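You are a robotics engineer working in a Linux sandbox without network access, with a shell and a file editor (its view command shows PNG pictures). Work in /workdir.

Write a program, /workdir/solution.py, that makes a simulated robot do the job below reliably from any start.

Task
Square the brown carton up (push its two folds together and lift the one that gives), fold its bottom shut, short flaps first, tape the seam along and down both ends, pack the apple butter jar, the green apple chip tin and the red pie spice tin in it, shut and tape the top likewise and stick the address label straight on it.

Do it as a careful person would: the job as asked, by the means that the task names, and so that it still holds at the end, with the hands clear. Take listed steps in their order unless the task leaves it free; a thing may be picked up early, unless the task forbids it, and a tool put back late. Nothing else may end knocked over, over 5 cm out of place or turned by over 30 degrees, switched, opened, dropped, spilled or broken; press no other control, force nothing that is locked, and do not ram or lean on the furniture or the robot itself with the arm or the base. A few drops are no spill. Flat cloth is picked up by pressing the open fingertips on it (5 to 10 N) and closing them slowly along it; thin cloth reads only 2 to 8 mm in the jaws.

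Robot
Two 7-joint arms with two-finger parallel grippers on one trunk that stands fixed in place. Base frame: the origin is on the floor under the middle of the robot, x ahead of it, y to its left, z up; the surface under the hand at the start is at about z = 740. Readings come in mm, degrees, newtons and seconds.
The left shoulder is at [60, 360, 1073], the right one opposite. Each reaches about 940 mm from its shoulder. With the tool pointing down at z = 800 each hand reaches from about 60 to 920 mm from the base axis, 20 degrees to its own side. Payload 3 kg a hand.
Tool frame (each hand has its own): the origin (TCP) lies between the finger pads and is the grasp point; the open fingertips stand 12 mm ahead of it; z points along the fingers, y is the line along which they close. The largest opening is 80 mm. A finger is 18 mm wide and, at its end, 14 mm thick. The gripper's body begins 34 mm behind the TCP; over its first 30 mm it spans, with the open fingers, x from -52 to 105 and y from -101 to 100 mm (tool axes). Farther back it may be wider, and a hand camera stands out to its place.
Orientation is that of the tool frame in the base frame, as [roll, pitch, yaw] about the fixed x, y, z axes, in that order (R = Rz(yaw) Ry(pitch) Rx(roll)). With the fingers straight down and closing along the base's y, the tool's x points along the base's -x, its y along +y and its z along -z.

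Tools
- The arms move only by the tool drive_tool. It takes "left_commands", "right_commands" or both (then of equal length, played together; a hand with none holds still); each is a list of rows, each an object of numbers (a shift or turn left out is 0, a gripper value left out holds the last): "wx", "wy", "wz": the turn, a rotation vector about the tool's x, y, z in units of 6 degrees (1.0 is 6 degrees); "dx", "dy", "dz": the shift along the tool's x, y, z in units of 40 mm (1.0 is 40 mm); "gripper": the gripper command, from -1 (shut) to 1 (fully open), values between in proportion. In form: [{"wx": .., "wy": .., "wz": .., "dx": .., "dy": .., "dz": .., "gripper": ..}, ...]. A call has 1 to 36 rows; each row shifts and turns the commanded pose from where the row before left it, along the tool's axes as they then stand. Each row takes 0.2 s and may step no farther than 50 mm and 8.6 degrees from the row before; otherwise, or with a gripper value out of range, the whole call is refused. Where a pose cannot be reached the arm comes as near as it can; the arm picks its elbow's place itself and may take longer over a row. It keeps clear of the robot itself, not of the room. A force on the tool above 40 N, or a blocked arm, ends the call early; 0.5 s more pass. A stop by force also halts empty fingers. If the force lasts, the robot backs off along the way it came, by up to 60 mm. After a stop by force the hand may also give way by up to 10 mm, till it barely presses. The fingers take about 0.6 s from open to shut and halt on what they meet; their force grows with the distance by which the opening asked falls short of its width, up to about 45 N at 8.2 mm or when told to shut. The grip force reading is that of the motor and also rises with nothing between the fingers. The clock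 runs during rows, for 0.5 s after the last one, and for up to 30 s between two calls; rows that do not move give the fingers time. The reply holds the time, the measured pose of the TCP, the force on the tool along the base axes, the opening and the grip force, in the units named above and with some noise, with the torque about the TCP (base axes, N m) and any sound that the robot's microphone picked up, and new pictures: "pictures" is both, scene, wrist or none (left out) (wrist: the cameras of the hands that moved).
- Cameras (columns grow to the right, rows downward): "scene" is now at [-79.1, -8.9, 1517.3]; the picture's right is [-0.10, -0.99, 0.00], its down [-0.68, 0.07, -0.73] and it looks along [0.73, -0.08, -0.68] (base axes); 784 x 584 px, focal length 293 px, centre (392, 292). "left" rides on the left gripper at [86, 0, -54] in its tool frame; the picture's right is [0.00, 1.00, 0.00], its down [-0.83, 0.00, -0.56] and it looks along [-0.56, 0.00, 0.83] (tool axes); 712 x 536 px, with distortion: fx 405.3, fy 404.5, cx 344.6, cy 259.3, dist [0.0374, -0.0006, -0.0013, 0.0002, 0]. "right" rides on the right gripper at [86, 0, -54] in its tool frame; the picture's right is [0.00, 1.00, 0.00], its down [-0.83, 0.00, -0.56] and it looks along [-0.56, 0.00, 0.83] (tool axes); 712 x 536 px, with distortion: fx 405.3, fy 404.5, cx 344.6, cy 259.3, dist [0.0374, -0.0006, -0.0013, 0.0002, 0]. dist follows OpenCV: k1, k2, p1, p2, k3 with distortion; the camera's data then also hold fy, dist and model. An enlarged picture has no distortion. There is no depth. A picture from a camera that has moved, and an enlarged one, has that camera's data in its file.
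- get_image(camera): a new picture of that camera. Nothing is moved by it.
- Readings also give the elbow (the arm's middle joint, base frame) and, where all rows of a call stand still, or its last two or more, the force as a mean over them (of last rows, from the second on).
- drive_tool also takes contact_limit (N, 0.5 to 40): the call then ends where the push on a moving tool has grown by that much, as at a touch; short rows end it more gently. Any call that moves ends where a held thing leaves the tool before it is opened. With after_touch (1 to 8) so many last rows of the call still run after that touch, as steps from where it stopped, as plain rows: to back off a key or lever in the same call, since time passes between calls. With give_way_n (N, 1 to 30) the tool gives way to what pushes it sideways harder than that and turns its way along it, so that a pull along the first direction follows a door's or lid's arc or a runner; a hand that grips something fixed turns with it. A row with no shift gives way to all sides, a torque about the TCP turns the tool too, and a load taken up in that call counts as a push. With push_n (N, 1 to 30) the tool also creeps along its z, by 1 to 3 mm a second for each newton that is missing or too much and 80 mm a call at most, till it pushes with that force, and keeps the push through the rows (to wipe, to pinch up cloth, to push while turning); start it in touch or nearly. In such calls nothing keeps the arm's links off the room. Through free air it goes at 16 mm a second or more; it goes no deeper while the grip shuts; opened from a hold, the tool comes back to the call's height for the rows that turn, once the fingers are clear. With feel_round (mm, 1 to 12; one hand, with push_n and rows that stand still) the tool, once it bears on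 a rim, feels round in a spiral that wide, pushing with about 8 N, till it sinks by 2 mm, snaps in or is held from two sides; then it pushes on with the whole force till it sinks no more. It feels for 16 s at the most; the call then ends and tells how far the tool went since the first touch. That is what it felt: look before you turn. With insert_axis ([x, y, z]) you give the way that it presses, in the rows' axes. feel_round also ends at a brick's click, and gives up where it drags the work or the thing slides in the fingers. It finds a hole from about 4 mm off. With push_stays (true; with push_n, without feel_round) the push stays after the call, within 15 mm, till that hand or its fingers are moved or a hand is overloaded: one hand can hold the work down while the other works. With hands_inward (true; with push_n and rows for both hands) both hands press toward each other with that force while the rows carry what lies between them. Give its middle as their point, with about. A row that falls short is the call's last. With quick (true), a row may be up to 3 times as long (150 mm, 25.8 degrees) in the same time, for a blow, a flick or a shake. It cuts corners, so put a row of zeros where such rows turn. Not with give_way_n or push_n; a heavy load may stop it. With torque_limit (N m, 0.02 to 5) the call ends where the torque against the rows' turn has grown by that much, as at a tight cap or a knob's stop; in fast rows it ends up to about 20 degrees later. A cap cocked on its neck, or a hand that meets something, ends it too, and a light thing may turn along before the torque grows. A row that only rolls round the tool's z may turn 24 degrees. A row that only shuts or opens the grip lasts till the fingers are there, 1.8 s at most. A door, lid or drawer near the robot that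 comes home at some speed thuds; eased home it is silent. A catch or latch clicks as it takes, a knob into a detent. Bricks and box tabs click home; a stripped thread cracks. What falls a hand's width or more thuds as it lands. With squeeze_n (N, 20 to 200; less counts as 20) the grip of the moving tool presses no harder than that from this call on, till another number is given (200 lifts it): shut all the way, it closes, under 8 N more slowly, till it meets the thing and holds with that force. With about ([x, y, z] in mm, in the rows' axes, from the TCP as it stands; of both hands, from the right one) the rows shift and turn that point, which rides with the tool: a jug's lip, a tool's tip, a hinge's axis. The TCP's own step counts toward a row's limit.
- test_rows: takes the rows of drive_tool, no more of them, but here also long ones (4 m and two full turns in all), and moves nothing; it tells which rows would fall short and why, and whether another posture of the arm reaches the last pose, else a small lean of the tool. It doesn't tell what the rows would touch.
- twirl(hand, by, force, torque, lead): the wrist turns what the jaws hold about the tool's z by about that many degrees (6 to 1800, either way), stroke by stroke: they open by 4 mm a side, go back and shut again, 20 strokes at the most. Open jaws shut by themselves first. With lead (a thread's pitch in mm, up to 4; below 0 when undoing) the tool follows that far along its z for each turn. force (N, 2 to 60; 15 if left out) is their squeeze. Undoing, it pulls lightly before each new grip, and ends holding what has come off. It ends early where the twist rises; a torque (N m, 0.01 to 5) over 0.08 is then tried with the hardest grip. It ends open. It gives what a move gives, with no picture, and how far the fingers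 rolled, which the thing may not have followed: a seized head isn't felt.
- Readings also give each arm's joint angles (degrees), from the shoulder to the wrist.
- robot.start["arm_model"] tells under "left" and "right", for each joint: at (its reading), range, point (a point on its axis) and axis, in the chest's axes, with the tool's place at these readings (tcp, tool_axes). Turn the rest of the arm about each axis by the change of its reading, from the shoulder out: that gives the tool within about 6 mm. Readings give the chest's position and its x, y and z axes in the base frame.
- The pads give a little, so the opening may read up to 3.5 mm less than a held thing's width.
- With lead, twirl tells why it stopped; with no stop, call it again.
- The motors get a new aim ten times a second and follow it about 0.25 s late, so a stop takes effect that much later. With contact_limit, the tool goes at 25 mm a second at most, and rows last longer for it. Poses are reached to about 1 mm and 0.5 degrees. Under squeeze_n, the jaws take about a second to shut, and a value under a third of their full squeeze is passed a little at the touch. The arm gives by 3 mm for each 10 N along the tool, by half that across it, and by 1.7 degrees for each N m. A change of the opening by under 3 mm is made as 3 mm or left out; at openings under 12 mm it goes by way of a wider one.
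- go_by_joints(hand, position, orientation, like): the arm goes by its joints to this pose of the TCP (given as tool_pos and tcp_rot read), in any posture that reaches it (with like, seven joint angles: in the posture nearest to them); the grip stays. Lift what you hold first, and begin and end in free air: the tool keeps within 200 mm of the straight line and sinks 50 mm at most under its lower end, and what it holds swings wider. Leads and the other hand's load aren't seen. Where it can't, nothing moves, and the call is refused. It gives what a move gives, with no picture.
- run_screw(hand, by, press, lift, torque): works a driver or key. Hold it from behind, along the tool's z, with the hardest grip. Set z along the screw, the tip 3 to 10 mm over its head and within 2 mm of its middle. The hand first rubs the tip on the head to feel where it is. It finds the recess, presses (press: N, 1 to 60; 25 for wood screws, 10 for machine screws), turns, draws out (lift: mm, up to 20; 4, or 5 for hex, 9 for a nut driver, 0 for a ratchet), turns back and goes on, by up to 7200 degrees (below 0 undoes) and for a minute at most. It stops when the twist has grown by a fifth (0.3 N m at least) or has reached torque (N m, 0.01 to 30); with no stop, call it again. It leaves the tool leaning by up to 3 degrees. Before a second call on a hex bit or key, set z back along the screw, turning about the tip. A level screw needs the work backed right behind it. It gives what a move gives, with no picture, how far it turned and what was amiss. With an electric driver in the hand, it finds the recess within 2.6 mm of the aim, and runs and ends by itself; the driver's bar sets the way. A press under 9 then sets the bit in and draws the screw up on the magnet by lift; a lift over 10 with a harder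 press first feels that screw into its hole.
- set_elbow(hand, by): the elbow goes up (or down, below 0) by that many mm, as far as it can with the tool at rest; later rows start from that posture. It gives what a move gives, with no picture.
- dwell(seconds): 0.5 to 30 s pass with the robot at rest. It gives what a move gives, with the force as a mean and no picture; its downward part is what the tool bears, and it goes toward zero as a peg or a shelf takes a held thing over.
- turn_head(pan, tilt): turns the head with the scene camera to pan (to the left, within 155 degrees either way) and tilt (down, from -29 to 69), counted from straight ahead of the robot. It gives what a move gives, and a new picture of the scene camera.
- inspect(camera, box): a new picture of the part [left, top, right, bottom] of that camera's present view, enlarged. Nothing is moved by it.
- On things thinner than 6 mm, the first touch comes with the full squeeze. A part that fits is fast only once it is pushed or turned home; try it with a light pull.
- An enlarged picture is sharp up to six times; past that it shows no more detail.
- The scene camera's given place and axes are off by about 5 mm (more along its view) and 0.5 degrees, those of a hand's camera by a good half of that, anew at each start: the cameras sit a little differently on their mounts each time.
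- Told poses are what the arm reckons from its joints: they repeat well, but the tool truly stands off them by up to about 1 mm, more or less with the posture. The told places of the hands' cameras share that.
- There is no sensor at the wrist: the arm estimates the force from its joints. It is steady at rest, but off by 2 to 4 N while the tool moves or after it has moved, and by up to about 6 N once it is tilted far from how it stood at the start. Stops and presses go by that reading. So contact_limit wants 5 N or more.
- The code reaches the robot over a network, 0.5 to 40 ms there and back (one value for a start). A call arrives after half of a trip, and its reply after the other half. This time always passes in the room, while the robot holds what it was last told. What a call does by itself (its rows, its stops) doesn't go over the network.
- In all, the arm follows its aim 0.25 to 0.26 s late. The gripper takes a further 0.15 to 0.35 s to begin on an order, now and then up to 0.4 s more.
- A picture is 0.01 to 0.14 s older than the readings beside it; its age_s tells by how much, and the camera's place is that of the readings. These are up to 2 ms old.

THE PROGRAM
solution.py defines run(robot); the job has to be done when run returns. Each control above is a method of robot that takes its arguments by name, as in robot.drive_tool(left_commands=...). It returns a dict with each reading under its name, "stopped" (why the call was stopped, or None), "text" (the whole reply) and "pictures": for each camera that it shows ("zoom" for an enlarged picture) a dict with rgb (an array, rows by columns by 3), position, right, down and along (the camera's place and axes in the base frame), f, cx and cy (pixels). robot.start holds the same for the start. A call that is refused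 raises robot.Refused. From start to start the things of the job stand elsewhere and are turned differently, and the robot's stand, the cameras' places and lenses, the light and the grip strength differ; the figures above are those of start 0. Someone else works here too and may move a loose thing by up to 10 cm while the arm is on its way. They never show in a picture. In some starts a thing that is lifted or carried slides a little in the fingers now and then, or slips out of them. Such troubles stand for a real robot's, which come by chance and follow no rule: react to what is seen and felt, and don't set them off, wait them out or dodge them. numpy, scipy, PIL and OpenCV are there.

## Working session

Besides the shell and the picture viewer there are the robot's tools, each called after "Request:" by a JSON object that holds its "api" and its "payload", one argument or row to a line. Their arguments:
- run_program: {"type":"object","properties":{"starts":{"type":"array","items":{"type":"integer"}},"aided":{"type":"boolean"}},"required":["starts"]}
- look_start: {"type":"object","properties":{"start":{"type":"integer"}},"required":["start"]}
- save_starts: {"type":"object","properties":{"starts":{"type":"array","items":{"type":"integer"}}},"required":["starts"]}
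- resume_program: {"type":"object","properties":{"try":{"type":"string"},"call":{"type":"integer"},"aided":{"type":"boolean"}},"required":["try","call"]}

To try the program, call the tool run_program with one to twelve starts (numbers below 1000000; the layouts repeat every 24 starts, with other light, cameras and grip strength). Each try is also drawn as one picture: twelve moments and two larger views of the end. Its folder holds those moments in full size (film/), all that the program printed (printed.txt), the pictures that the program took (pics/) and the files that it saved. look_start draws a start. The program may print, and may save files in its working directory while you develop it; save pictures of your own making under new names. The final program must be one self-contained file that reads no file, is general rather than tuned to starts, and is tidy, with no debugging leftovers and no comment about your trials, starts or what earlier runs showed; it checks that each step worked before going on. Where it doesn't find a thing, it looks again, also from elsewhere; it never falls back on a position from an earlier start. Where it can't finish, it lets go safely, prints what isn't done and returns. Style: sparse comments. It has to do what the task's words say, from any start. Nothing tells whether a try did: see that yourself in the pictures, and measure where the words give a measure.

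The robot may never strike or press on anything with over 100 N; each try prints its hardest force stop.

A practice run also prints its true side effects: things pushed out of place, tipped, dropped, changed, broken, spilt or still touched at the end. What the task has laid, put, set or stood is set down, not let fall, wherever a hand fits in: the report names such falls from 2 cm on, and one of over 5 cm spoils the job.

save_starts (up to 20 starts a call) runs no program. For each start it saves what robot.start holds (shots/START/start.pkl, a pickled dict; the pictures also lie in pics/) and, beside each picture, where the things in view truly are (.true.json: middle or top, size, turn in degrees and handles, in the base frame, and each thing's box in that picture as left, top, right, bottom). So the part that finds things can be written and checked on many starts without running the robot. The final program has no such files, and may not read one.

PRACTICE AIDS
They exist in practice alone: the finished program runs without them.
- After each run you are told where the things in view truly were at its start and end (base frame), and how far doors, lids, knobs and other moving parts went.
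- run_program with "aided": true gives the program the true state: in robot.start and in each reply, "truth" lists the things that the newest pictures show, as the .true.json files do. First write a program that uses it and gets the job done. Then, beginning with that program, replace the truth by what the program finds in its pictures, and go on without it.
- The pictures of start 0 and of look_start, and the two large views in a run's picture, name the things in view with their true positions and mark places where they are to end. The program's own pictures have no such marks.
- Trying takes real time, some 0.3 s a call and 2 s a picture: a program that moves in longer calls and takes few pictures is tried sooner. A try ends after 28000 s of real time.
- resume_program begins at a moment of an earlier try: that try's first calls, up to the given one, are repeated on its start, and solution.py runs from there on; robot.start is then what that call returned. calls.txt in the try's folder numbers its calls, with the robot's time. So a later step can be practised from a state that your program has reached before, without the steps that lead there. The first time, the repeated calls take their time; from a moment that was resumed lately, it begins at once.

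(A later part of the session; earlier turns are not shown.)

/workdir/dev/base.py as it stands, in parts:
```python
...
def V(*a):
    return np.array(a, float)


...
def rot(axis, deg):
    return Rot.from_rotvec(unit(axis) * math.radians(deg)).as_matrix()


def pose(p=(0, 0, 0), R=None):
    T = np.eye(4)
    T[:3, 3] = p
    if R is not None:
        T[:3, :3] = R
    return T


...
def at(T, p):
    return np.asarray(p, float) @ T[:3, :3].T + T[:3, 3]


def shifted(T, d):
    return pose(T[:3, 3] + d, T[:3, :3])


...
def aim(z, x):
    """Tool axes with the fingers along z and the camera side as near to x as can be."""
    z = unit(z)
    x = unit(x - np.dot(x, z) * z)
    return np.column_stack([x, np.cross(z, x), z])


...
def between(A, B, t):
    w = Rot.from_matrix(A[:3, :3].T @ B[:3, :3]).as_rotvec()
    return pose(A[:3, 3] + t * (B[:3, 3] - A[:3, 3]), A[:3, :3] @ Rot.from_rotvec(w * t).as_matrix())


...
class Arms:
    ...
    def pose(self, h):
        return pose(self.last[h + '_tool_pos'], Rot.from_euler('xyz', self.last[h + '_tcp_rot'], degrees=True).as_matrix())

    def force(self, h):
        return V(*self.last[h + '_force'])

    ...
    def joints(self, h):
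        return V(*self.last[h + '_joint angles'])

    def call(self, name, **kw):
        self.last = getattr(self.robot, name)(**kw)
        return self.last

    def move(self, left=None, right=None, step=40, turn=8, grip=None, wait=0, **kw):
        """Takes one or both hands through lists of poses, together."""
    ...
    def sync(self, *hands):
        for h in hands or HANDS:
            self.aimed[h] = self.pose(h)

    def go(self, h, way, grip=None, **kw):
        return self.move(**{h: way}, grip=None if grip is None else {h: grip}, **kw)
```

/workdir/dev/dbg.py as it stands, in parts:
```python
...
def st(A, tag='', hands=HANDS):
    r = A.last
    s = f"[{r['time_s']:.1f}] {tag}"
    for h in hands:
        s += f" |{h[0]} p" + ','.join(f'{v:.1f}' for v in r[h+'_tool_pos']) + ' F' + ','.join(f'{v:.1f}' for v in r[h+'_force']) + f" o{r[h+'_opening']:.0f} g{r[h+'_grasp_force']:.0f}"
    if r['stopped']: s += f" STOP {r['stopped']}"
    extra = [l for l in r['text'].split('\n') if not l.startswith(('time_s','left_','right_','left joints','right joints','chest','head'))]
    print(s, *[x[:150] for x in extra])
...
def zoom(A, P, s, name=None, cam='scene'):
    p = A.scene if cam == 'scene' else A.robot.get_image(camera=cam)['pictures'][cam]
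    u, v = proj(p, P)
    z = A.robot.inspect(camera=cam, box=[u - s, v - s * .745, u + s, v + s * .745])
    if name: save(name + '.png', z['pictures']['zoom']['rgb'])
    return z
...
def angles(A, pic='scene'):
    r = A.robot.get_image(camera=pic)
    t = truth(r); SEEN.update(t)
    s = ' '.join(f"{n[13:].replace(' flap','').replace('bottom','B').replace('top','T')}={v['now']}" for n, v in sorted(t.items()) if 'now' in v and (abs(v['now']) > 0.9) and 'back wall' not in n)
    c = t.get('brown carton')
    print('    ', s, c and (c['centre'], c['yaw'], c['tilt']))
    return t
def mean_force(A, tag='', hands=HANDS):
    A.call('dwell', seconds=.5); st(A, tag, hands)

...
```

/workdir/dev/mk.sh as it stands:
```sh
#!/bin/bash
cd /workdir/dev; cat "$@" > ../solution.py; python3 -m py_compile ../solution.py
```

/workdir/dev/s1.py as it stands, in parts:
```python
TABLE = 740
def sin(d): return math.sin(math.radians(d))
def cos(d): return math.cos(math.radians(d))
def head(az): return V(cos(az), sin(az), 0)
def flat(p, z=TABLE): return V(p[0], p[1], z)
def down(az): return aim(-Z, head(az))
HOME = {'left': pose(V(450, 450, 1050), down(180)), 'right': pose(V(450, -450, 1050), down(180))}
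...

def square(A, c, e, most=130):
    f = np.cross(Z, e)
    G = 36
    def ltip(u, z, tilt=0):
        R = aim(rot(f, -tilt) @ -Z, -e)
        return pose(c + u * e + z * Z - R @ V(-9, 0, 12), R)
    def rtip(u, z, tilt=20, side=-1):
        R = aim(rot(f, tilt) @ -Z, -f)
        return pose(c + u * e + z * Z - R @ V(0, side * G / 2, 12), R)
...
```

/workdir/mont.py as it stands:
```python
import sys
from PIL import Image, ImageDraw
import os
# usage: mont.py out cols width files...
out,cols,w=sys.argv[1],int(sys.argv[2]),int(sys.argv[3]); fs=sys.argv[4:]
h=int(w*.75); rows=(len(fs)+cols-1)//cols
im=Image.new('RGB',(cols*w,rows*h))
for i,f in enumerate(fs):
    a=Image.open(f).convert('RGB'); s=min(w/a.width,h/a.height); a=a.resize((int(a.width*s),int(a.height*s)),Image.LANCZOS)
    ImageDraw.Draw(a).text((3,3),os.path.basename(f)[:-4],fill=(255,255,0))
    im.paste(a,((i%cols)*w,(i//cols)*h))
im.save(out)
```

View /workdir/v/a.png

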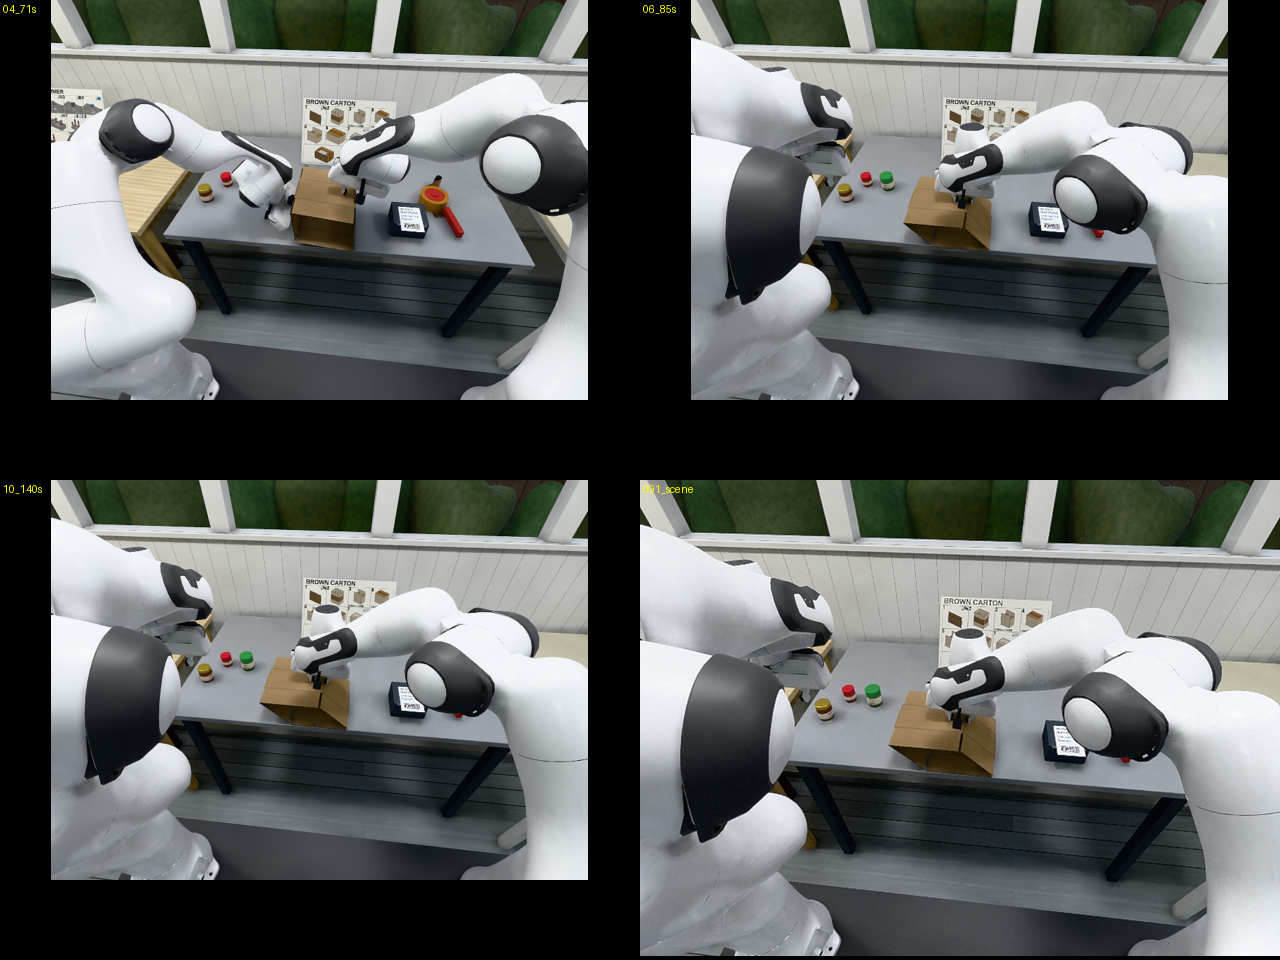

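```bash
cd /workdir; cat > dev/r.py <<'E'
def run(robot):
    A = Arms(robot)
    print(robot.start['text'][:900])
    print(A.joints('right'), A.last['right_elbow'])
    for k in range(4):
        A.move(right=shifted(A.aimed['right'], V(-2, 5, -4)), step=3, wait=2); st(A, '', ['right']); print(A.joints('right'), A.last['right_elbow'])
    angles(A)
E
dev/mk.sh base.py dbg.py s1.py r.py
```

```text
(no output)
```

Request:
{"api": "resume_program", "payload": {
  "try": "016_start3",
  "call": 72,
  "aided": true
}}

```text
start 3: the program ran to its end; ended at 145 s after 5 calls; force stops 1, the hardest at 40 N; side effects: parcel right is still touched; parcel back is still touched; picture: runs/017_start3/film.png
truly, at the start (base frame, mm): brown carton middle [680.0, 110.0, 742.0], turned -90.0 degrees; apple butter jar middle [656.0, 328.0, 773.0], turned -22.0 degrees; brown carton inside top [635.0, 110.0, 813.0], turned -90.0 degrees; green apple chip tin middle [789.0, 412.0, 775.0], turned -95.0 degrees; red pie spice tin middle [800.0, 318.0, 767.0], turned -48.0 degrees; address label middle [600.0, -240.0, 815.0], turned -90.0 degrees; label feeder middle [626.0, -240.0, 777.0], turned -90.0 degrees; brown carton right bottom flap middle [598.0, -60.0, 744.0], turned to -0.0 degrees (shut 90.0, open 0.0); brown carton back bottom flap middle [594.0, -30.0, 751.0], turned to 0.0 degrees (shut 90.0, open 0.0); brown carton right wall middle [680.0, -60.0, 744.0], turned to 2.0 degrees (shut 90.0, open 0.0); brown carton back wall middle [680.0, -30.0, 751.0], turned to 178.0 degrees (shut 90.0, open 0.0); brown carton right top flap middle [762.0, -60.0, 744.0], turned to -0.0 degrees (shut 90.0, open 0.0); brown carton back top flap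 middle [766.0, -30.0, 751.0], turned to 0.0 degrees (shut 90.0, open 0.0); red tape gun middle [729.0, -376.0, 769.0], turned 10.0 degrees; brown carton front bottom flap middle [594.0, 110.0, 742.0], turned to 0.0 degrees (shut 90.0, open 0.0); brown carton left bottom flap middle [598.0, 140.0, 748.0], turned to 0.0 degrees (shut 90.0, open 0.0)
truly, at the end (base frame, mm): brown carton middle [618.0, 92.0, 742.0], turned -91.0 degrees; apple butter jar middle [700.0, 559.0, 773.0], turned -22.0 degrees; brown carton inside top [574.0, 93.0, 813.0], turned -91.0 degrees; green apple chip tin middle [789.0, 412.0, 775.0], turned -95.0 degrees; red pie spice tin middle [800.0, 509.0, 767.0], turned -49.0 degrees; address label middle [600.0, -240.0, 815.0], turned -90.0 degrees; brown carton right wall middle [618.0, 40.0, 794.0], turned to 135.0 degrees (shut 90.0, open 0.0); brown carton back wall middle [620.0, 191.0, 844.0], turned to 45.0 degrees (shut 90.0, open 0.0); brown carton right bottom flap middle [535.0, 41.0, 794.0], turned to 0.0 degrees (shut 90.0, open 0.0); brown carton right top flap middle [700.0, 39.0, 794.0], turned to 0.0 degrees (shut 90.0, open 0.0); brown carton back bottom flap middle [533.0, 192.0, 844.0], turned to 0.0 degrees (shut 90.0, open 0.0); brown carton back top flap middle [706.0, 190.0, 844.0], turned to 0.0 degrees (shut 90.0, open 0.0); brown carton front bottom flap middle [532.0, 93.0, 742.0], turned to 0.0 degrees (shut 90.0, open 0.0); brown carton front top flap middle [705.0, 91.0, 742.0], turned to 0.0 degrees (shut 90.0, open 0.0); brown carton left wall middle [620.0, 243.0, 792.0], turned to 135.0 degrees (shut 90.0, open 0.0); brown carton left bottom flap middle [538.0, 244.0, 792.0], turned to -0.0 degrees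 (shut 90.0, open 0.0)
truly, parts that move: brown carton right bottom flap turns from 90 (shut) to 0 (open) degrees: -0 at the start, -0 to -0 on the way, 0 at the end; brown carton back bottom flap turns from 90 (shut) to 0 (open) degrees: 0 at the start, 0 to 0 on the way, 0 at the end; brown carton right wall turns from 90 (shut) to 0 (open) degrees: 2 at the start, 2 to 135 on the way, 135 at the end; brown carton back wall turns from 90 (shut) to 0 (open) degrees: 178 at the start, 45 to 178 on the way, 45 at the end; brown carton right top flap turns from 90 (shut) to 0 (open) degrees: -0 at the start, -0 to -0 on the way, 0 at the end; brown carton back top flap turns from 90 (shut) to 0 (open) degrees: 0 at the start, 0 to 0 on the way, 0 at the end; brown carton front bottom flap turns from 90 (shut) to 0 (open) degrees: 0 at the start, 0 to 0 on the way, 0 at the end; brown carton left bottom flap turns from 90 (shut) to 0 (open) degrees: 0 at the start, 0 to 0 on the way, -0 at the end
time_s: 139.1
left_tool_pos: [451.0, 449.9, 1050.1]
left_tcp_rot: [-179.9, -0.3, 179.8]
left_force: [-1.1, 0.5, -1.5]
left_torque: [0.13, -0.08, -0.07]
left_opening: 45.0
left_grasp_force: 0.0
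left_joint angles: [-52.8, -30.4, 37.7, 146.0, 20.7, 60.9, -29.9]
left_elbow: [37.9, 247.0, 1379.0]
right_tool_pos: [620.2, 83.9, 856.7]
right_tcp_rot: [175.3, 0.6, 178.8]
right_force: [1.0, -2.7, 5.9]
right_torque: [0.11, 0.19, 0.03]
right_opening: 36.6
right_grasp_force: 0.3
right_joint angles: [40.1, 42.2, -2.7, 89.6, 7.2, 45.0, 34.3]
right_elbow: [271.0, -186.9, 1252.0]
right joints allow a turn about the tool's z of: [100.0, -270.0]
chest position: [0.1, -0.2, 1072.8]
chest axes: [[1.0, 0.0, 0.0], [0.0, 1.0, 0.0001], [0.0, -0.0001, 1.0]]
head pan, tilt: [5.7, 43.9]
stops so far: 1, the hardest at 40 N
stopped in row 25 (right hand): the force on the tool passed its limit at 40 N (the readings 
[40.1 42.2 -2.7 89.6  7.2 45.  34.3] [271.0, -186.9, 1252.0]
[140.6]  |r p620.2,87.6,856.5 F1.1,-6.3,11.4 o36 g0 stops so far: 1, the hardest at 40 N
[40.4 42.5 -2.8 89.2  7.1 44.9 34.8] [271.0, -185.1, 1249.9]
[142.1]  |r p619.4,92.1,856.5 F1.0,-9.1,17.6 o36 g0 stops so far: 1, the hardest at 40 N
[40.7 42.8 -2.7 88.6  7.1 44.9 35.1] [270.9, -184.1, 1249.1]
[143.6]  |r p618.6,96.2,856.1 F2.2,-11.7,22.7 o36 g0 stops so far: 1, the hardest at 40 N
[40.9 43.1 -2.6 88.2  7.1 44.8 35.4] [270.9, -181.9, 1247.1]
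[145.1]  |r p617.5,102.9,856.0 F1.4,-10.7,29.8 o37 g1 stops so far: 1, the hardest at 40 N
[41.2 43.6 -2.5 87.4  7.1 44.7 35.8] [270.9, -179.9, 1244.8]
     left wall=135.0 right wall=135.0 ([618.0, 92.0, 742.0], -91.0, 0)
```

```bash
cd /workdir
python - <<'E'
s=open('dev/s1.py').read()
i=s.index('def square')
s=s[:i]+'''def square(A, c, e):
    f = np.cross(Z, e)
    G = 36
    def ltip(u, z, tilt=0):
        R = aim(rot(f, -tilt) @ -Z, -e)
        return pose(c + u * e + z * Z - R @ V(-9, 0, 12), R)
    def rtip(u, z, tilt=20, side=-1):
        R = aim(rot(f, tilt) @ -Z, -f)
        return pose(c + u * e + z * Z - R @ V(0, side * G / 2, 12), R)
    def where(h, tip):
        p = at(A.pose(h), tip) - c
        return p @ e, p[2]
    A.move(ltip(-114, 130), rtip(254, 130), grip={'left': 45, 'right': G})
    A.move(ltip(-114, 15), rtip(254, 20), step=30)
    A.move(ltip(-114, 1.5), rtip(254, 6), step=6, wait=2)
    f0 = (A.force('left') - A.force('right')) @ -e / 2
    s = 12
    for _ in range(8):
        A.move(ltip(-114 + s, 1.5), rtip(254 - s, 6), step=3, wait=2)
        F = (A.force('left') - A.force('right')) @ -e / 2 - f0
        if F > 30: break
        s += min(8, (33 - F) * .42)
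    ul, ur = where('left', V(-9, 0, 12))[0], where('right', V(0, -G / 2, 12))[0]
    give = ((-114 + s) - ul + ur - (254 - s)) / 2
    def pair(w, pre, tau=0, tl=0):
        L = ltip(ul + 140 * (1 - cos(w)) - 4 * sin(w) + 200 * (1 - cos(tau)) + pre, 1.5 + 200 * sin(tau), tl)
        R = rtip(ur - pre, max(6, 140 * sin(w) - 1))
        return L, R
    def follow(legs, **kw):
        P = [pair(*l) for l in legs]
        A.move([p[0] for p in P], [p[1] for p in P], **kw)
    follow([(6, give), (10, give), (14, give * .8), (20, give * .45)], step=5)
    follow([(30, 4), (40, 2), (48, 1), (54, 1, 2, 14), (62, 1, 4, 27), (72, 0, 7, 38), (80, 0, 7, 40), (88, 0, 7, 40)], step=7, turn=4); st(A, 'open'); angles(A)
    A.move(right=[A.aimed['right']] * 4 + [shifted(A.aimed['right'], -15 * e)], step=4, push_n=17, push_stays=True)
    L = A.aimed['left']
    A.move(left=[shifted(L, -15 * e), shifted(L, -45 * e + 20 * Z)], step=8)
    A.move(left=[shifted(L, -110 * e + 130 * Z), HOME['left']])
    A.move(right=shifted(A.aimed['right'], -25 * e), step=5, push_n=14); st(A, 'pushed', ['right']); angles(A)
    u, z = where('right', V(0, G / 2, 12))
    u0 = u - 140 * cos(104)
    def top(p, z0, tilt): return rtip(u0 + 140 * cos(p), 140 * sin(p) + z0, tilt, 1)
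    A.move(right=[top(p, z0, t) for p, z0, t in ((110, 5, 14), (117, 4, 8), (125, 4, 4), (133, 4, 4))], step=7)
    A.move(right=[], wait=8, push_n=9, push_stays=True); st(A, 'stop', ['right']); angles(A)
    A.call('dwell', seconds=15)
    u, z = where('right', V(0, G / 2, 12)); print(u, z)
    u0, z0 = u - 140 * cos(135), z - 140 * sin(135)
    A.move(right=[top(p, z0 - 2, 4) for p in (128, 120, 112, 105, 97, 90)] + [top(90, z0 + 12, 4)], step=7); angles(A)
    A.move(right=[top(90, z0 + 90, 4), HOME['right']], wait=2); A.sync()

def stand_up(A, c, e, to, az):
    f = np.cross(Z, e)
    hinge = c - 51 * f + 145 * Z
    R = aim(cos(20) * f - sin(20) * Z, -e)
    T = pose(hinge - 47 * R[:, 2], R)
    A.go('left', [shifted(T, -70 * R[:, 2] + 70 * Z), shifted(T, -55 * R[:, 2])], grip=78)
    A.go('left', T, step=15)
    A.move(grip={'left': 0}, wait=3); st(A, 'pinched', ['left']); angles(A)
    U = pose(flat(to + 72 * head(az), TABLE + 219), down(az + 90))
    mid = pose(flat(c, TABLE + 290), down(90))
    A.go('left', [shifted(T, 50 * Z), between(shifted(T, 130 * Z), mid, .5), mid, shifted(U, 60 * Z)], step=25, turn=6); st(A, 'hang', ['left']); angles(A)
    zoom(A, U[:3, 3] - 100 * Z, 110, 'q0')
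    A.go('left', U, step=8, wait=2); st(A, 'down', ['left']); angles(A)
'''
open('dev/s1.py','w').write(s)
E
cat > dev/r.py <<'E'
def run(robot):
    A = Arms(robot)
    A.scene = robot.get_image(camera='scene')['pictures']['scene']
    t = angles(A)['brown carton']
    square(A, flat(t['centre']), head(t['yaw']))
    t = angles(A)['brown carton']
    stand_up(A, flat(t['centre']), head(t['yaw']), V(615, 110, 0), 70)
    U = A.aimed['left']
    A.move(grip={'left': 40}, wait=2)
    A.go('left', [shifted(U, 80 * Z), HOME['left']])
    for n, v in angles(A).items():
        if 'carton' in n: print(n[13:], v.get('centre'), v.get('pivot'))
    zoom(A, V(615, 110, 860), 110, 'q1')
E
dev/mk.sh base.py dbg.py s1.py r.py
```

```text
(no output)
```

Request:
{"api": "resume_program", "payload": {
  "try": "014_start3",
  "call": 25,
  "aided": true
}}

```text
start 3: the program ran to its end; ended at 123 s after 38 calls; force stops 0; side effects: none; picture: runs/018_start3/film.png
truly, at the start (base frame, mm): brown carton middle [680.0, 110.0, 742.0], turned -90.0 degrees; apple butter jar middle [656.0, 328.0, 773.0], turned -22.0 degrees; brown carton inside top [635.0, 110.0, 813.0], turned -90.0 degrees; green apple chip tin middle [789.0, 412.0, 775.0], turned -95.0 degrees; red pie spice tin middle [800.0, 318.0, 767.0], turned -48.0 degrees; address label middle [600.0, -240.0, 815.0], turned -90.0 degrees; label feeder middle [626.0, -240.0, 777.0], turned -90.0 degrees; brown carton right bottom flap middle [598.0, -60.0, 744.0], turned to -0.0 degrees (shut 90.0, open 0.0); brown carton back bottom flap middle [594.0, -30.0, 751.0], turned to 0.0 degrees (shut 90.0, open 0.0); brown carton right wall middle [680.0, -60.0, 744.0], turned to 2.0 degrees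 (shut 90.0, open 0.0); brown carton back wall middle [680.0, -30.0, 751.0], turned to 178.0 degrees (shut 90.0, open 0.0); brown carton right top flap middle [762.0, -60.0, 744.0], turned to -0.0 degrees (shut 90.0, open 0.0); brown carton back top flap middle [766.0, -30.0, 751.0], turned to 0.0 degrees (shut 90.0, open 0.0); red tape gun middle [729.0, -376.0, 769.0], turned 10.0 degrees; brown carton front bottom flap middle [594.0, 110.0, 742.0], turned to 0.0 degrees (shut 90.0, open 0.0); brown carton left bottom flap middle [598.0, 140.0, 748.0], turned to 0.0 degrees (shut 90.0, open 0.0)
truly, at the end (base frame, mm): brown carton middle [580.0, 46.0, 861.0], turned -20.0 degrees; apple butter jar middle [700.0, 559.0, 773.0], turned -22.0 degrees; brown carton inside top [605.0, 113.0, 906.0], turned -20.0 degrees; green apple chip tin middle [789.0, 412.0, 775.0], turned -95.0 degrees; red pie spice tin middle [800.0, 509.0, 767.0], turned -49.0 degrees; address label middle [600.0, -240.0, 815.0], turned -90.0 degrees; brown carton left bottom flap middle [512.0, 147.0, 944.0], turned to 0.0 degrees (shut 90.0, open 0.0); brown carton back bottom flap middle [635.0, 179.0, 948.0], turned to -0.2 degrees (shut 90.0, open 0.0); brown carton left wall middle [512.0, 147.0, 861.0], turned to 87.4 degrees (shut 90.0, open 0.0); brown carton back wall middle [635.0, 179.0, 861.0], turned to 92.6 degrees (shut 90.0, open 0.0); label feeder middle [626.0, -240.0, 777.0], turned -90.0 degrees; brown carton left top flap middle [512.0, 147.0, 779.0], turned to -0.0 degrees (shut 90.0, open 0.0); red tape gun middle [729.0, -376.0, 769.0], turned 10.0 degrees; brown carton back top flap middle [635.0, 179.0, 775.0], turned to -0.1 degrees (shut 90.0, open 0.0); brown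 carton front bottom flap middle [580.0, 46.0, 948.0], turned to 0.0 degrees (shut 90.0, open 0.0)
truly, parts that move: brown carton right bottom flap turns from 90 (shut) to 0 (open) degrees: -0 at the start, -0 to -0 on the way, -0 at the end; brown carton back bottom flap turns from 90 (shut) to 0 (open) degrees: 0 at the start, -13.4 to 0 on the way, -0.2 at the end; brown carton right wall turns from 90 (shut) to 0 (open) degrees: 2 at the start, 2 to 135 on the way, 87.4 at the end; brown carton back wall turns from 90 (shut) to 0 (open) degrees: 178 at the start, 45 to 178 on the way, 92.6 at the end; brown carton right top flap turns from 90 (shut) to 0 (open) degrees: -0 at the start, -0 to -0 on the way, 0 at the end; brown carton back top flap turns from 90 (shut) to 0 (open) degrees: 0 at the start, -0.1 to 0 on the way, -0.1 at the end; brown carton front bottom flap turns from 90 (shut) to 0 (open) degrees: 0 at the start, 0 to 0 on the way, 0 at the end; brown carton left bottom flap turns from 90 (shut) to 0 (open) degrees: 0 at the start, 0 to 0 on the way, 0 at the end
     left wall=2.0 ([616.0, 185.0, 742.0], -91.0, 0)
[64.4] open |l p615.4,169.0,768.5 F0.8,7.1,0.5 o45 g0 |r p612.2,-41.9,901.3 F0.3,-5.0,8.4 o36 g0
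     left wall=93.0 right wall=93.0 ([613.0, 54.0, 754.0], -91.0, 7)
[74.0] pushed |r p613.6,-0.8,898.9 F1.7,-3.3,7.6 o36 g0
     left wall=103.3 right wall=103.3 ([614.0, 54.0, 742.0], -91.0, 0)
[79.1] stop |r p613.7,63.9,858.0 F-2.4,-2.1,8.5 o36 g0
     left wall=135.0 right wall=135.0 ([613.0, 49.0, 742.0], -91.0, 0)
102.30455338350305 107.31768087294017
     left wall=91.8 right wall=91.8 ([613.0, 46.0, 742.0], -91.0, 0)
     left wall=91.8 ([613.0, 46.0, 742.0], -91.0, 0)
[109.9] pinched |l p516.9,47.2,902.3 F2.4,-2.7,1.6 o4 g30
     back B=-13.4 front T=1.7 left wall=91.7 right wall=91.7 ([612.0, 46.0, 743.0], -91.0, 2)
[115.7] hang |l p639.2,176.6,1018.6 F-0.4,-0.7,-0.7 o3 g30
     back B=-2.3 left wall=88.0 right wall=88.0 ([581.0, 47.0, 910.0], -20.0, 87)
[118.3] down |l p639.4,178.2,963.9 F-5.9,2.0,13.0 o3 g30
     left wall=87.7 right wall=87.7 ([581.0, 46.0, 862.0], -20.0, 90)
     left wall=87.4 ([580.0, 46.0, 861.0], -20.0, 90)
 [580.0, 46.0, 861.0] None
inside None None
left bottom flap [512.0, 147.0, 944.0] [512.0, 147.0, 908.0]
back bottom flap [635.0, 179.0, 948.0] [635.0, 179.0, 912.0]
left wall [512.0, 147.0, 861.0] [541.0, 211.0, 861.0]
back wall [635.0, 179.0, 861.0] [728.0, 143.0, 861.0]
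left top flap [512.0, 147.0, 779.0] [512.0, 147.0, 815.0]
back top flap [635.0, 179.0, 775.0] [635.0, 179.0, 811.0]
front bottom flap [580.0, 46.0, 948.0] [580.0, 46.0, 912.0]
```

```bash
cd /workdir; python mont.py v/a.png 2 640 runs/018_start3/q0.png runs/018_start3/q1.png; tail -8 runs/018_start3/calls.txt
```

```text
56 115.7 s get_image
57 115.7 s inspect
58 118.3 s drive_tool
59 118.3 s get_image
60 120.5 s drive_tool
61 123.2 s drive_tool
62 123.2 s get_image
63 123.2 s inspect
```

View /workdir/v/a.png

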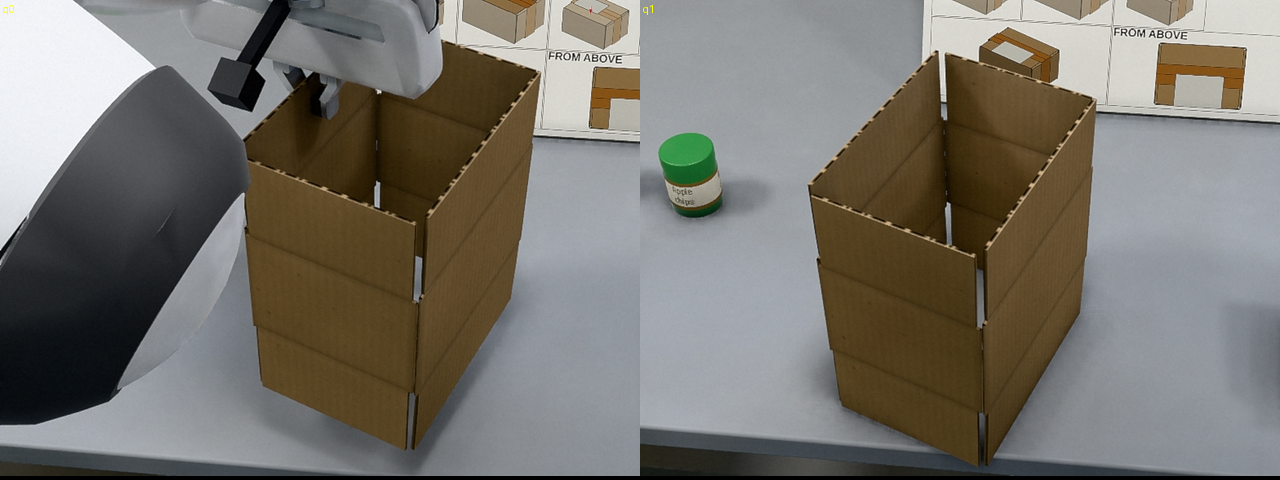

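```bash
cd /workdir; cat > dev/r.py <<'E'
def run(robot):
    A = Arms(robot)
    A.scene = robot.get_image(camera='scene')['pictures']['scene']
    t = angles(A)
    a, b = head(-21), head(69)
    R = down(69)
    h0 = V(512, 147, 908) + 27 * b
    def tip(r, z): return pose(h0 + r * a + (z + 12) * Z, R)
    def edge(th, dz): return tip(70 * sin(th), 70 * cos(th) + 1.75 * sin(th) + dz)
    A.go('left', [tip(0, 150), tip(0, 82)], grip=0, wait=2)
    A.go('left', tip(0, 60), step=2, contact_limit=5); st(A, 'edge', ['left']); angles(A)
    dz = A.pose('left')[2, 3] - 12 - 908 - 70; print('dz', dz)
    th0 = 0
    for th in (30, 60, 90):
        A.go('left', [edge(x, dz - np.interp(x, [0, 30], [2.5, 1])) for x in np.linspace(th0, th, 7)], step=6); mean_force(A, f'at {th}', ['left']); angles(A)
        A.go('left', [edge(x, dz + np.interp(x, [0, th], [4, 0])) for x in np.linspace(th, max(th - 60, 0), 6)] + [edge(max(th - 60, 0), 15)], step=8); t = angles(A)
        th0 = t['brown carton left bottom flap']['now']
        A.go('left', edge(th0, 10))
    zoom(A, V(560, 130, 900), 110, 'q0')
    A.go('left', [tip(38, 80), tip(38, 45)], step=15)
    for z in (20, 0, -10, -18, -26):
        A.go('left', tip(38, z), step=5, wait=2); st(A, f'z {z}', ['left']); angles(A)
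    zoom(A, V(560, 130, 900), 110, 'q1')
    A.go('left', tip(38, 60), step=8); angles(A)
    A.go('left', [tip(38, 150), HOME['left']]); angles(A)
    zoom(A, V(560, 130, 900), 110, 'q2')
E
dev/mk.sh base.py dbg.py s1.py r.py
```

```text
(no output)
```

Request:
{"api": "resume_program", "payload": {
  "try": "018_start3",
  "call": 63,
  "aided": true
}}

```text
start 3: the program ran to its end; ended at 169 s after 41 calls; force stops 0; side effects: none; picture: runs/019_start3/film.png
truly, at the start (base frame, mm): brown carton middle [680.0, 110.0, 742.0], turned -90.0 degrees; apple butter jar middle [656.0, 328.0, 773.0], turned -22.0 degrees; brown carton inside top [635.0, 110.0, 813.0], turned -90.0 degrees; green apple chip tin middle [789.0, 412.0, 775.0], turned -95.0 degrees; red pie spice tin middle [800.0, 318.0, 767.0], turned -48.0 degrees; address label middle [600.0, -240.0, 815.0], turned -90.0 degrees; label feeder middle [626.0, -240.0, 777.0], turned -90.0 degrees; brown carton right bottom flap middle [598.0, -60.0, 744.0], turned to -0.0 degrees (shut 90.0, open 0.0); brown carton back bottom flap middle [594.0, -30.0, 751.0], turned to 0.0 degrees (shut 90.0, open 0.0); brown carton right wall middle [680.0, -60.0, 744.0], turned to 2.0 degrees (shut 90.0, open 0.0); brown carton back wall middle [680.0, -30.0, 751.0], turned to 178.0 degrees (shut 90.0, open 0.0); brown carton right top flap middle [762.0, -60.0, 744.0], turned to -0.0 degrees (shut 90.0, open 0.0); brown carton back top flap middle [766.0, -30.0, 751.0], turned to 0.0 degrees (shut 90.0, open 0.0); red tape gun middle [729.0, -376.0, 769.0], turned 10.0 degrees; brown carton front bottom flap middle [594.0, 110.0, 742.0], turned to 0.0 degrees (shut 90.0,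 open 0.0); brown carton left bottom flap middle [598.0, 140.0, 748.0], turned to 0.0 degrees (shut 90.0, open 0.0)
truly, at the end (base frame, mm): brown carton middle [559.0, 49.0, 861.0], turned -28.0 degrees; apple butter jar middle [700.0, 559.0, 773.0], turned -22.0 degrees; brown carton inside top [593.0, 112.0, 906.0], turned -28.0 degrees; green apple chip tin middle [789.0, 412.0, 775.0], turned -95.0 degrees; red pie spice tin middle [800.0, 509.0, 767.0], turned -49.0 degrees; address label middle [600.0, -240.0, 815.0], turned -90.0 degrees; brown carton left bottom flap middle [535.0, 141.0, 917.0], turned to 75.1 degrees (shut 90.0, open 0.0); brown carton back bottom flap middle [632.0, 172.0, 948.0], turned to 0.3 degrees (shut 90.0, open 0.0); brown carton left wall middle [506.0, 159.0, 861.0], turned to 87.2 degrees (shut 90.0, open 0.0); brown carton back wall middle [632.0, 172.0, 861.0], turned to 92.8 degrees (shut 90.0, open 0.0); label feeder middle [626.0, -240.0, 777.0], turned -90.0 degrees; brown carton left top flap middle [506.0, 159.0, 779.0], turned to -0.0 degrees (shut 90.0, open 0.0); red tape gun middle [729.0, -376.0, 769.0], turned 10.0 degrees; brown carton front bottom flap middle [558.0, 49.0, 948.0], turned to -0.5 degrees (shut 90.0, open 0.0); brown carton back top flap middle [632.0, 171.0, 775.0], turned to 1.4 degrees (shut 90.0, open 0.0)
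truly, parts that move: brown carton right bottom flap turns from 90 (shut) to 0 (open) degrees: -0 at the start, -0 to -0 on the way, -0 at the end; brown carton back bottom flap turns from 90 (shut) to 0 (open) degrees: 0 at the start, -13.4 to 0.3 on the way, 0.3 at the end; brown carton right wall turns from 90 (shut) to 0 (open) degrees: 2 at the start, 2 to 135 on the way, 87.2 at the end; brown carton back wall turns from 90 (shut) to 0 (open) degrees: 178 at the start, 45 to 178 on the way, 92.8 at the end; brown carton right top flap turns from 90 (shut) to 0 (open) degrees: -0 at the start, -0 to -0 on the way, 0 at the end; brown carton back top flap turns from 90 (shut) to 0 (open) degrees: 0 at the start, -0.1 to 2.1 on the way, 1.4 at the end; brown carton front bottom flap turns from 90 (shut) to 0 (open) degrees: 0 at the start, -0.5 to 0 on the way, -0.5 at the end; brown carton left bottom flap turns from 90 (shut) to 0 (open) degrees: 0 at the start, 0 to 139 on the way, 75.1 at the end
     left wall=87.4 ([580.0, 46.0, 861.0], -20.0, 90)
[129.2] edge |l p521.4,172.1,991.6 F-1.1,1.0,1.3 o0 g21 STOP stopped in row 7 (left hand): the force on the tool changed by as much as was asked; the commanded pose now lies on the row's line, as far along as the tool got stopped in row 7 (left hand): the force on the tool changed by as much as was asked; the commanded pose now lies on the row's line, as far along as th
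     front T=1.2 left wall=87.4 right wall=87.4 ([580.0, 46.0, 861.0], -20.0, 90)
dz 1.6000000000000227
[132.7] at 30 |l p553.6,159.4,985.3 F-1.3,0.3,7.6 o0 g22
     back T=1.1 left B=24.6 left wall=86.8 right wall=86.8 ([585.0, 45.0, 861.0], -20.0, 90)
     back T=1.2 left B=9.3 left wall=86.6 right wall=86.6 ([585.0, 45.0, 861.0], -20.0, 90)
[139.9] at 60 |l p578.9,150.2,959.7 F-0.4,-0.8,5.1 o0 g22
     back T=2.1 front T=1.0 left B=57.0 left wall=86.6 right wall=86.6 ([587.0, 46.0, 862.0], -20.0, 90)
     back T=1.3 front T=1.0 left B=28.1 left wall=86.6 right wall=86.6 ([586.0, 45.0, 861.0], -20.0, 90)
[149.4] at 90 |l p586.2,147.4,923.9 F-0.2,-0.2,3.0 o0 g21
     back T=1.4 front T=1.1 left B=88.5 left wall=87.2 right wall=87.2 ([586.0, 46.0, 861.0], -20.0, 90)
     back T=1.2 front T=1.0 left B=46.2 left wall=86.6 right wall=86.6 ([586.0, 47.0, 861.0], -20.0, 90)
[156.9] z 20 |l p556.6,158.8,941.4 F0.4,-0.7,3.1 o0 g21
     back T=1.1 front T=1.0 left B=66.4 left wall=86.8 right wall=86.8 ([585.0, 47.0, 861.0], -21.0, 90)
[158.6] z 0 |l p556.0,158.8,922.2 F1.3,0.9,4.6 o0 g21
     back T=1.1 front T=1.0 left B=91.3 left wall=87.3 right wall=87.3 ([581.0, 48.0, 864.0], -21.0, 90)
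[160.0] z -10 |l p556.7,158.2,912.9 F0.3,1.0,7.7 o0 g21
     front T=1.4 left B=112.4 left wall=87.2 right wall=87.2 ([582.0, 47.0, 863.0], -21.0, 90)
[161.3] z -18 |l p556.5,159.0,905.2 F-1.5,0.2,8.7 o0 g22
     front T=1.2 left B=132.6 left wall=87.2 right wall=87.2 ([584.0, 46.0, 861.0], -21.0, 90)
[162.6] z -26 |l p557.3,158.2,900.5 F-1.2,-1.4,13.9 o0 g21
     front T=1.2 left B=139.0 left wall=87.2 right wall=87.2 ([584.0, 46.0, 862.0], -21.0, 90)
     back T=1.4 front T=1.2 left B=75.1 left wall=87.2 right wall=87.2 ([559.0, 49.0, 861.0], -28.0, 90)
     back T=1.4 left B=75.1 left wall=87.2 ([559.0, 49.0, 861.0], -28.0, 90)
```

```bash
cd /workdir
cat > dev/s2.py <<'E'

def touching(R, point, n, half=14):
    """Pose with axes R whose fingertips touch, at point, a face with the outward normal n."""
    s = np.clip(R.T @ -n / .2, -1, 1)
    return pose(point - R @ V(9 * s[0], half * s[1], 12), R)

def box_frame(t):
    c = t['brown carton']; yaw = c['yaw']
    w = t.get('brown carton left wall') or t.get('brown carton right wall')
    phi = w['now']
    return V(*c['centre']), yaw, phi

def true_box(A, up=1):
    c, yaw, phi = box_frame(angles(A))
    return flat(c + 72 * head(yaw + up * phi)), yaw

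def fold_edge(A, h, hinge, inward, side, th0, th1):
    R = aim(-Z, side)
    def tip(r, z): return pose(hinge + 27 * side + r * inward + (z + 12) * Z, R)
    def edge(th, dz): return tip(70 * sin(th), 71.5 * cos(th) + 1.75 * sin(th) + dz)
    A.go(h, [edge(th0, 80), edge(th0, 10)], grip=0)
    A.go(h, [edge(x, -np.interp(x, [0, 30], [2.5, 1])) for x in np.linspace(th0, th1, 9)], step=6); st(A, 'folded', [h])
    A.go(h, [edge(x, 2) for x in np.linspace(th1, 40, 5)] + [edge(40, 15)], step=10)
    A.go(h, [edge(40, 120), HOME[h]])

def long_pose(c, az, H, s, th, r=50, off=0):
    i = -s * head(az + 90)
    d, n = sin(th) * i + cos(th) * Z, -cos(th) * i + sin(th) * Z
    R = aim(sin(35) * i - cos(35) * Z, -i)
    return touching(R, flat(c, H) - 72 * i + r * d + (1.75 + off) * n, n, 0)
E
cat > dev/r.py <<'E'
def run(robot):
    A = Arms(robot)
    A.scene = robot.get_image(camera='scene')['pictures']['scene']
    c, az = true_box(A); print(c, az)
    a, b = head(az), head(az + 90)
    fold_edge(A, 'left', flat(c, 908) - 102 * a, a, b, 0, 95)
    c, az = true_box(A); print(c, az)
    a, b = head(az), head(az + 90)
    fold_edge(A, 'right', flat(c, 908) + 102 * a, -a, -b, 0, 95); print(A.joints('right'))
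    c, az = true_box(A); print(c, az)
    def both(ths, off=0, **kw): A.move([long_pose(c, az, 912, 1, x, off=off) for x in ths], [long_pose(c, az, 912, -1, x, off=off) for x in ths], **kw)
    A.move(*[shifted(long_pose(c, az, 912, s, 0, off=40), 80 * Z) for s in (1, -1)], grip={'left': 60, 'right': 60})
    both([0], 15)
    for th in (5, 15, 25, 35, 50, 70):
        both([th], step=5, wait=2); st(A, f'{th}'); angles(A)
        if th == 25: zoom(A, flat(c, 900), 110, 'q0')
        if A.last['stopped']: break
    zoom(A, flat(c, 900), 110, 'q1')
E
dev/mk.sh base.py dbg.py s1.py s2.py r.py
```

```text
(no output)
```

Request:
{"api": "resume_program", "payload": {
  "try": "018_start3",
  "call": 63,
  "aided": true
}}

```text
start 3: the program ran to its end; ended at 167 s after 24 calls; force stops 1, the hardest at 46 N; side effects: parcel back bottom is still touched; parcel front bottom is still touched; picture: runs/020_start3/film.png
truly, at the start (base frame, mm): brown carton middle [680.0, 110.0, 742.0], turned -90.0 degrees; apple butter jar middle [656.0, 328.0, 773.0], turned -22.0 degrees; brown carton inside top [635.0, 110.0, 813.0], turned -90.0 degrees; green apple chip tin middle [789.0, 412.0, 775.0], turned -95.0 degrees; red pie spice tin middle [800.0, 318.0, 767.0], turned -48.0 degrees; address label middle [600.0, -240.0, 815.0], turned -90.0 degrees; label feeder middle [626.0, -240.0, 777.0], turned -90.0 degrees; brown carton right bottom flap middle [598.0, -60.0, 744.0], turned to -0.0 degrees (shut 90.0, open 0.0); brown carton back bottom flap middle [594.0, -30.0, 751.0], turned to 0.0 degrees (shut 90.0, open 0.0); brown carton right wall middle [680.0, -60.0, 744.0], turned to 2.0 degrees (shut 90.0, open 0.0); brown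 carton back wall middle [680.0, -30.0, 751.0], turned to 178.0 degrees (shut 90.0, open 0.0); brown carton right top flap middle [762.0, -60.0, 744.0], turned to -0.0 degrees (shut 90.0, open 0.0); brown carton back top flap middle [766.0, -30.0, 751.0], turned to 0.0 degrees (shut 90.0, open 0.0); red tape gun middle [729.0, -376.0, 769.0], turned 10.0 degrees; brown carton front bottom flap middle [594.0, 110.0, 742.0], turned to 0.0 degrees (shut 90.0, open 0.0); brown carton left bottom flap middle [598.0, 140.0, 748.0], turned to 0.0 degrees (shut 90.0, open 0.0)
truly, at the end (base frame, mm): brown carton middle [583.0, 47.0, 861.0], turned -21.0 degrees; apple butter jar middle [700.0, 559.0, 773.0], turned -22.0 degrees; brown carton inside top [609.0, 114.0, 906.0], turned -21.0 degrees; green apple chip tin middle [789.0, 412.0, 775.0], turned -95.0 degrees; red pie spice tin middle [800.0, 509.0, 767.0], turned -49.0 degrees; address label middle [600.0, -240.0, 815.0], turned -90.0 degrees; brown carton front bottom flap middle [584.0, 49.0, 948.0], turned to 4.0 degrees (shut 90.0, open 0.0); brown carton back bottom flap middle [633.0, 178.0, 948.0], turned to 4.1 degrees (shut 90.0, open 0.0); brown carton back wall middle [634.0, 181.0, 862.0], turned to 90.1 degrees (shut 90.0, open 0.0); brown carton right bottom flap middle [679.0, 87.0, 932.0], turned to 47.4 degrees (shut 90.0, open 0.0); brown carton left bottom flap middle [539.0, 140.0, 932.0], turned to 49.2 degrees (shut 90.0, open 0.0); brown carton right wall middle [704.0, 78.0, 861.0], turned to 89.9 degrees (shut 90.0, open 0.0); brown carton left wall middle [514.0, 150.0, 861.0], turned to 89.9 degrees (shut 90.0, open 0.0); brown carton front top flap middle [583.0, 47.0, 775.0], turned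 to 0.5 degrees (shut 90.0, open 0.0); brown carton back top flap middle [634.0, 180.0, 775.0], turned to 1.4 degrees (shut 90.0, open 0.0); brown carton right top flap middle [704.0, 77.0, 779.0], turned to -0.0 degrees (shut 90.0, open 0.0)
truly, parts that move: brown carton right bottom flap turns from 90 (shut) to 0 (open) degrees: -0 at the start, -0 to 95.5 on the way, 47.4 at the end; brown carton back bottom flap turns from 90 (shut) to 0 (open) degrees: 0 at the start, -0.2 to 4.3 on the way, 4.1 at the end; brown carton right wall turns from 90 (shut) to 0 (open) degrees: 2 at the start, 2 to 89.9 on the way, 89.9 at the end; brown carton back wall turns from 90 (shut) to 0 (open) degrees: 178 at the start, 90.1 to 178 on the way, 90.1 at the end; brown carton right top flap turns from 90 (shut) to 0 (open) degrees: -0 at the start, -0 to -0 on the way, -0 at the end; brown carton back top flap turns from 90 (shut) to 0 (open) degrees: 0 at the start, -0.1 to 3.4 on the way, 1.4 at the end; brown carton front bottom flap turns from 90 (shut) to 0 (open) degrees: 0 at the start, 0 to 4.2 on the way, 4 at the end; brown carton left bottom flap turns from 90 (shut) to 0 (open) degrees: 0 at the start, 0 to 98.6 on the way, 49.2 at the end
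     left wall=87.4 ([580.0, 46.0, 861.0], -20.0, 90)
[607.7 112.5 740. ] -20.0
[133.1] folded |l p585.2,148.9,913.2 F-1.4,1.1,3.4 o0 g21
     back T=1.5 left B=49.2 left wall=87.2 ([575.0, 49.0, 861.0], -22.0, 90)
[605.2 114.4 740. ] -22.0
[149.5] folded |r p624.8,77.6,916.5 F0.5,-2.0,4.7 o0 g22
[ 12.2 -26.6 -24.2 146.6 -12.2  58.7  -3. ]
     back T=1.1 left B=49.2 left wall=88.0 right B=47.4 ([577.0, 46.0, 861.0], -21.0, 90)
[605.1 112.3 740. ] -21.0
[163.4] 5 |l p634.7,191.5,965.0 F-0.5,2.4,1.1 o60 g0 |r p575.5,32.2,966.9 F1.6,-4.8,1.7 o60 g0
     back B=3.9 back T=1.1 front B=4.0 front T=1.4 left B=49.2 left wall=89.7 right B=47.4 right wall=89.7 ([581.0, 44.0, 862.0], -21.0, 90)
[164.7] 15 |l p635.9,192.2,965.7 F6.5,20.0,2.0 o60 g0 |r p578.7,33.2,965.9 F-6.5,-21.4,0.5 o60 g0
     back B=4.2 back T=2.4 front B=4.2 front T=1.3 left B=49.2 left wall=89.9 right B=47.4 right wall=89.9 ([582.0, 45.0, 861.0], -21.0, 90)
[166.1] 25 |l p636.5,193.5,964.2 F12.8,35.1,3.4 o60 g0 |r p582.4,33.5,963.0 F-13.4,-37.5,4.1 o60 g0
     back B=4.3 back T=3.4 front B=4.2 left B=49.2 left wall=89.9 right B=47.4 right wall=89.9 ([583.0, 46.0, 861.0], -21.0, 90)
   !! stopped: stopped in row 2 (right hand): the force on the tool passed its limit at 46 N (the readings are from after the stop); the commanded pose is now the measured one
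[166.9] 35 |l p637.3,194.1,964.1 F0.2,3.1,0.2 o60 g0 |r p582.4,33.1,962.0 F0.2,-5.6,0.1 o60 g0 STOP stopped in row 2 (right hand): the force on the tool passed its limit at 46 N (the readings are from after the stop); the commanded pose is now the measured one stops so far: 1, the hardest at 46 N stopped in row 2 (right hand): the force on the tool passed its limit at 46 N (the readings are from after the stop); the commanded pose is now the me
     back B=4.1 back T=1.4 front B=4.0 left B=49.2 left wall=89.9 right B=47.4 right wall=89.9 ([583.0, 47.0, 861.0], -21.0, 90)
```

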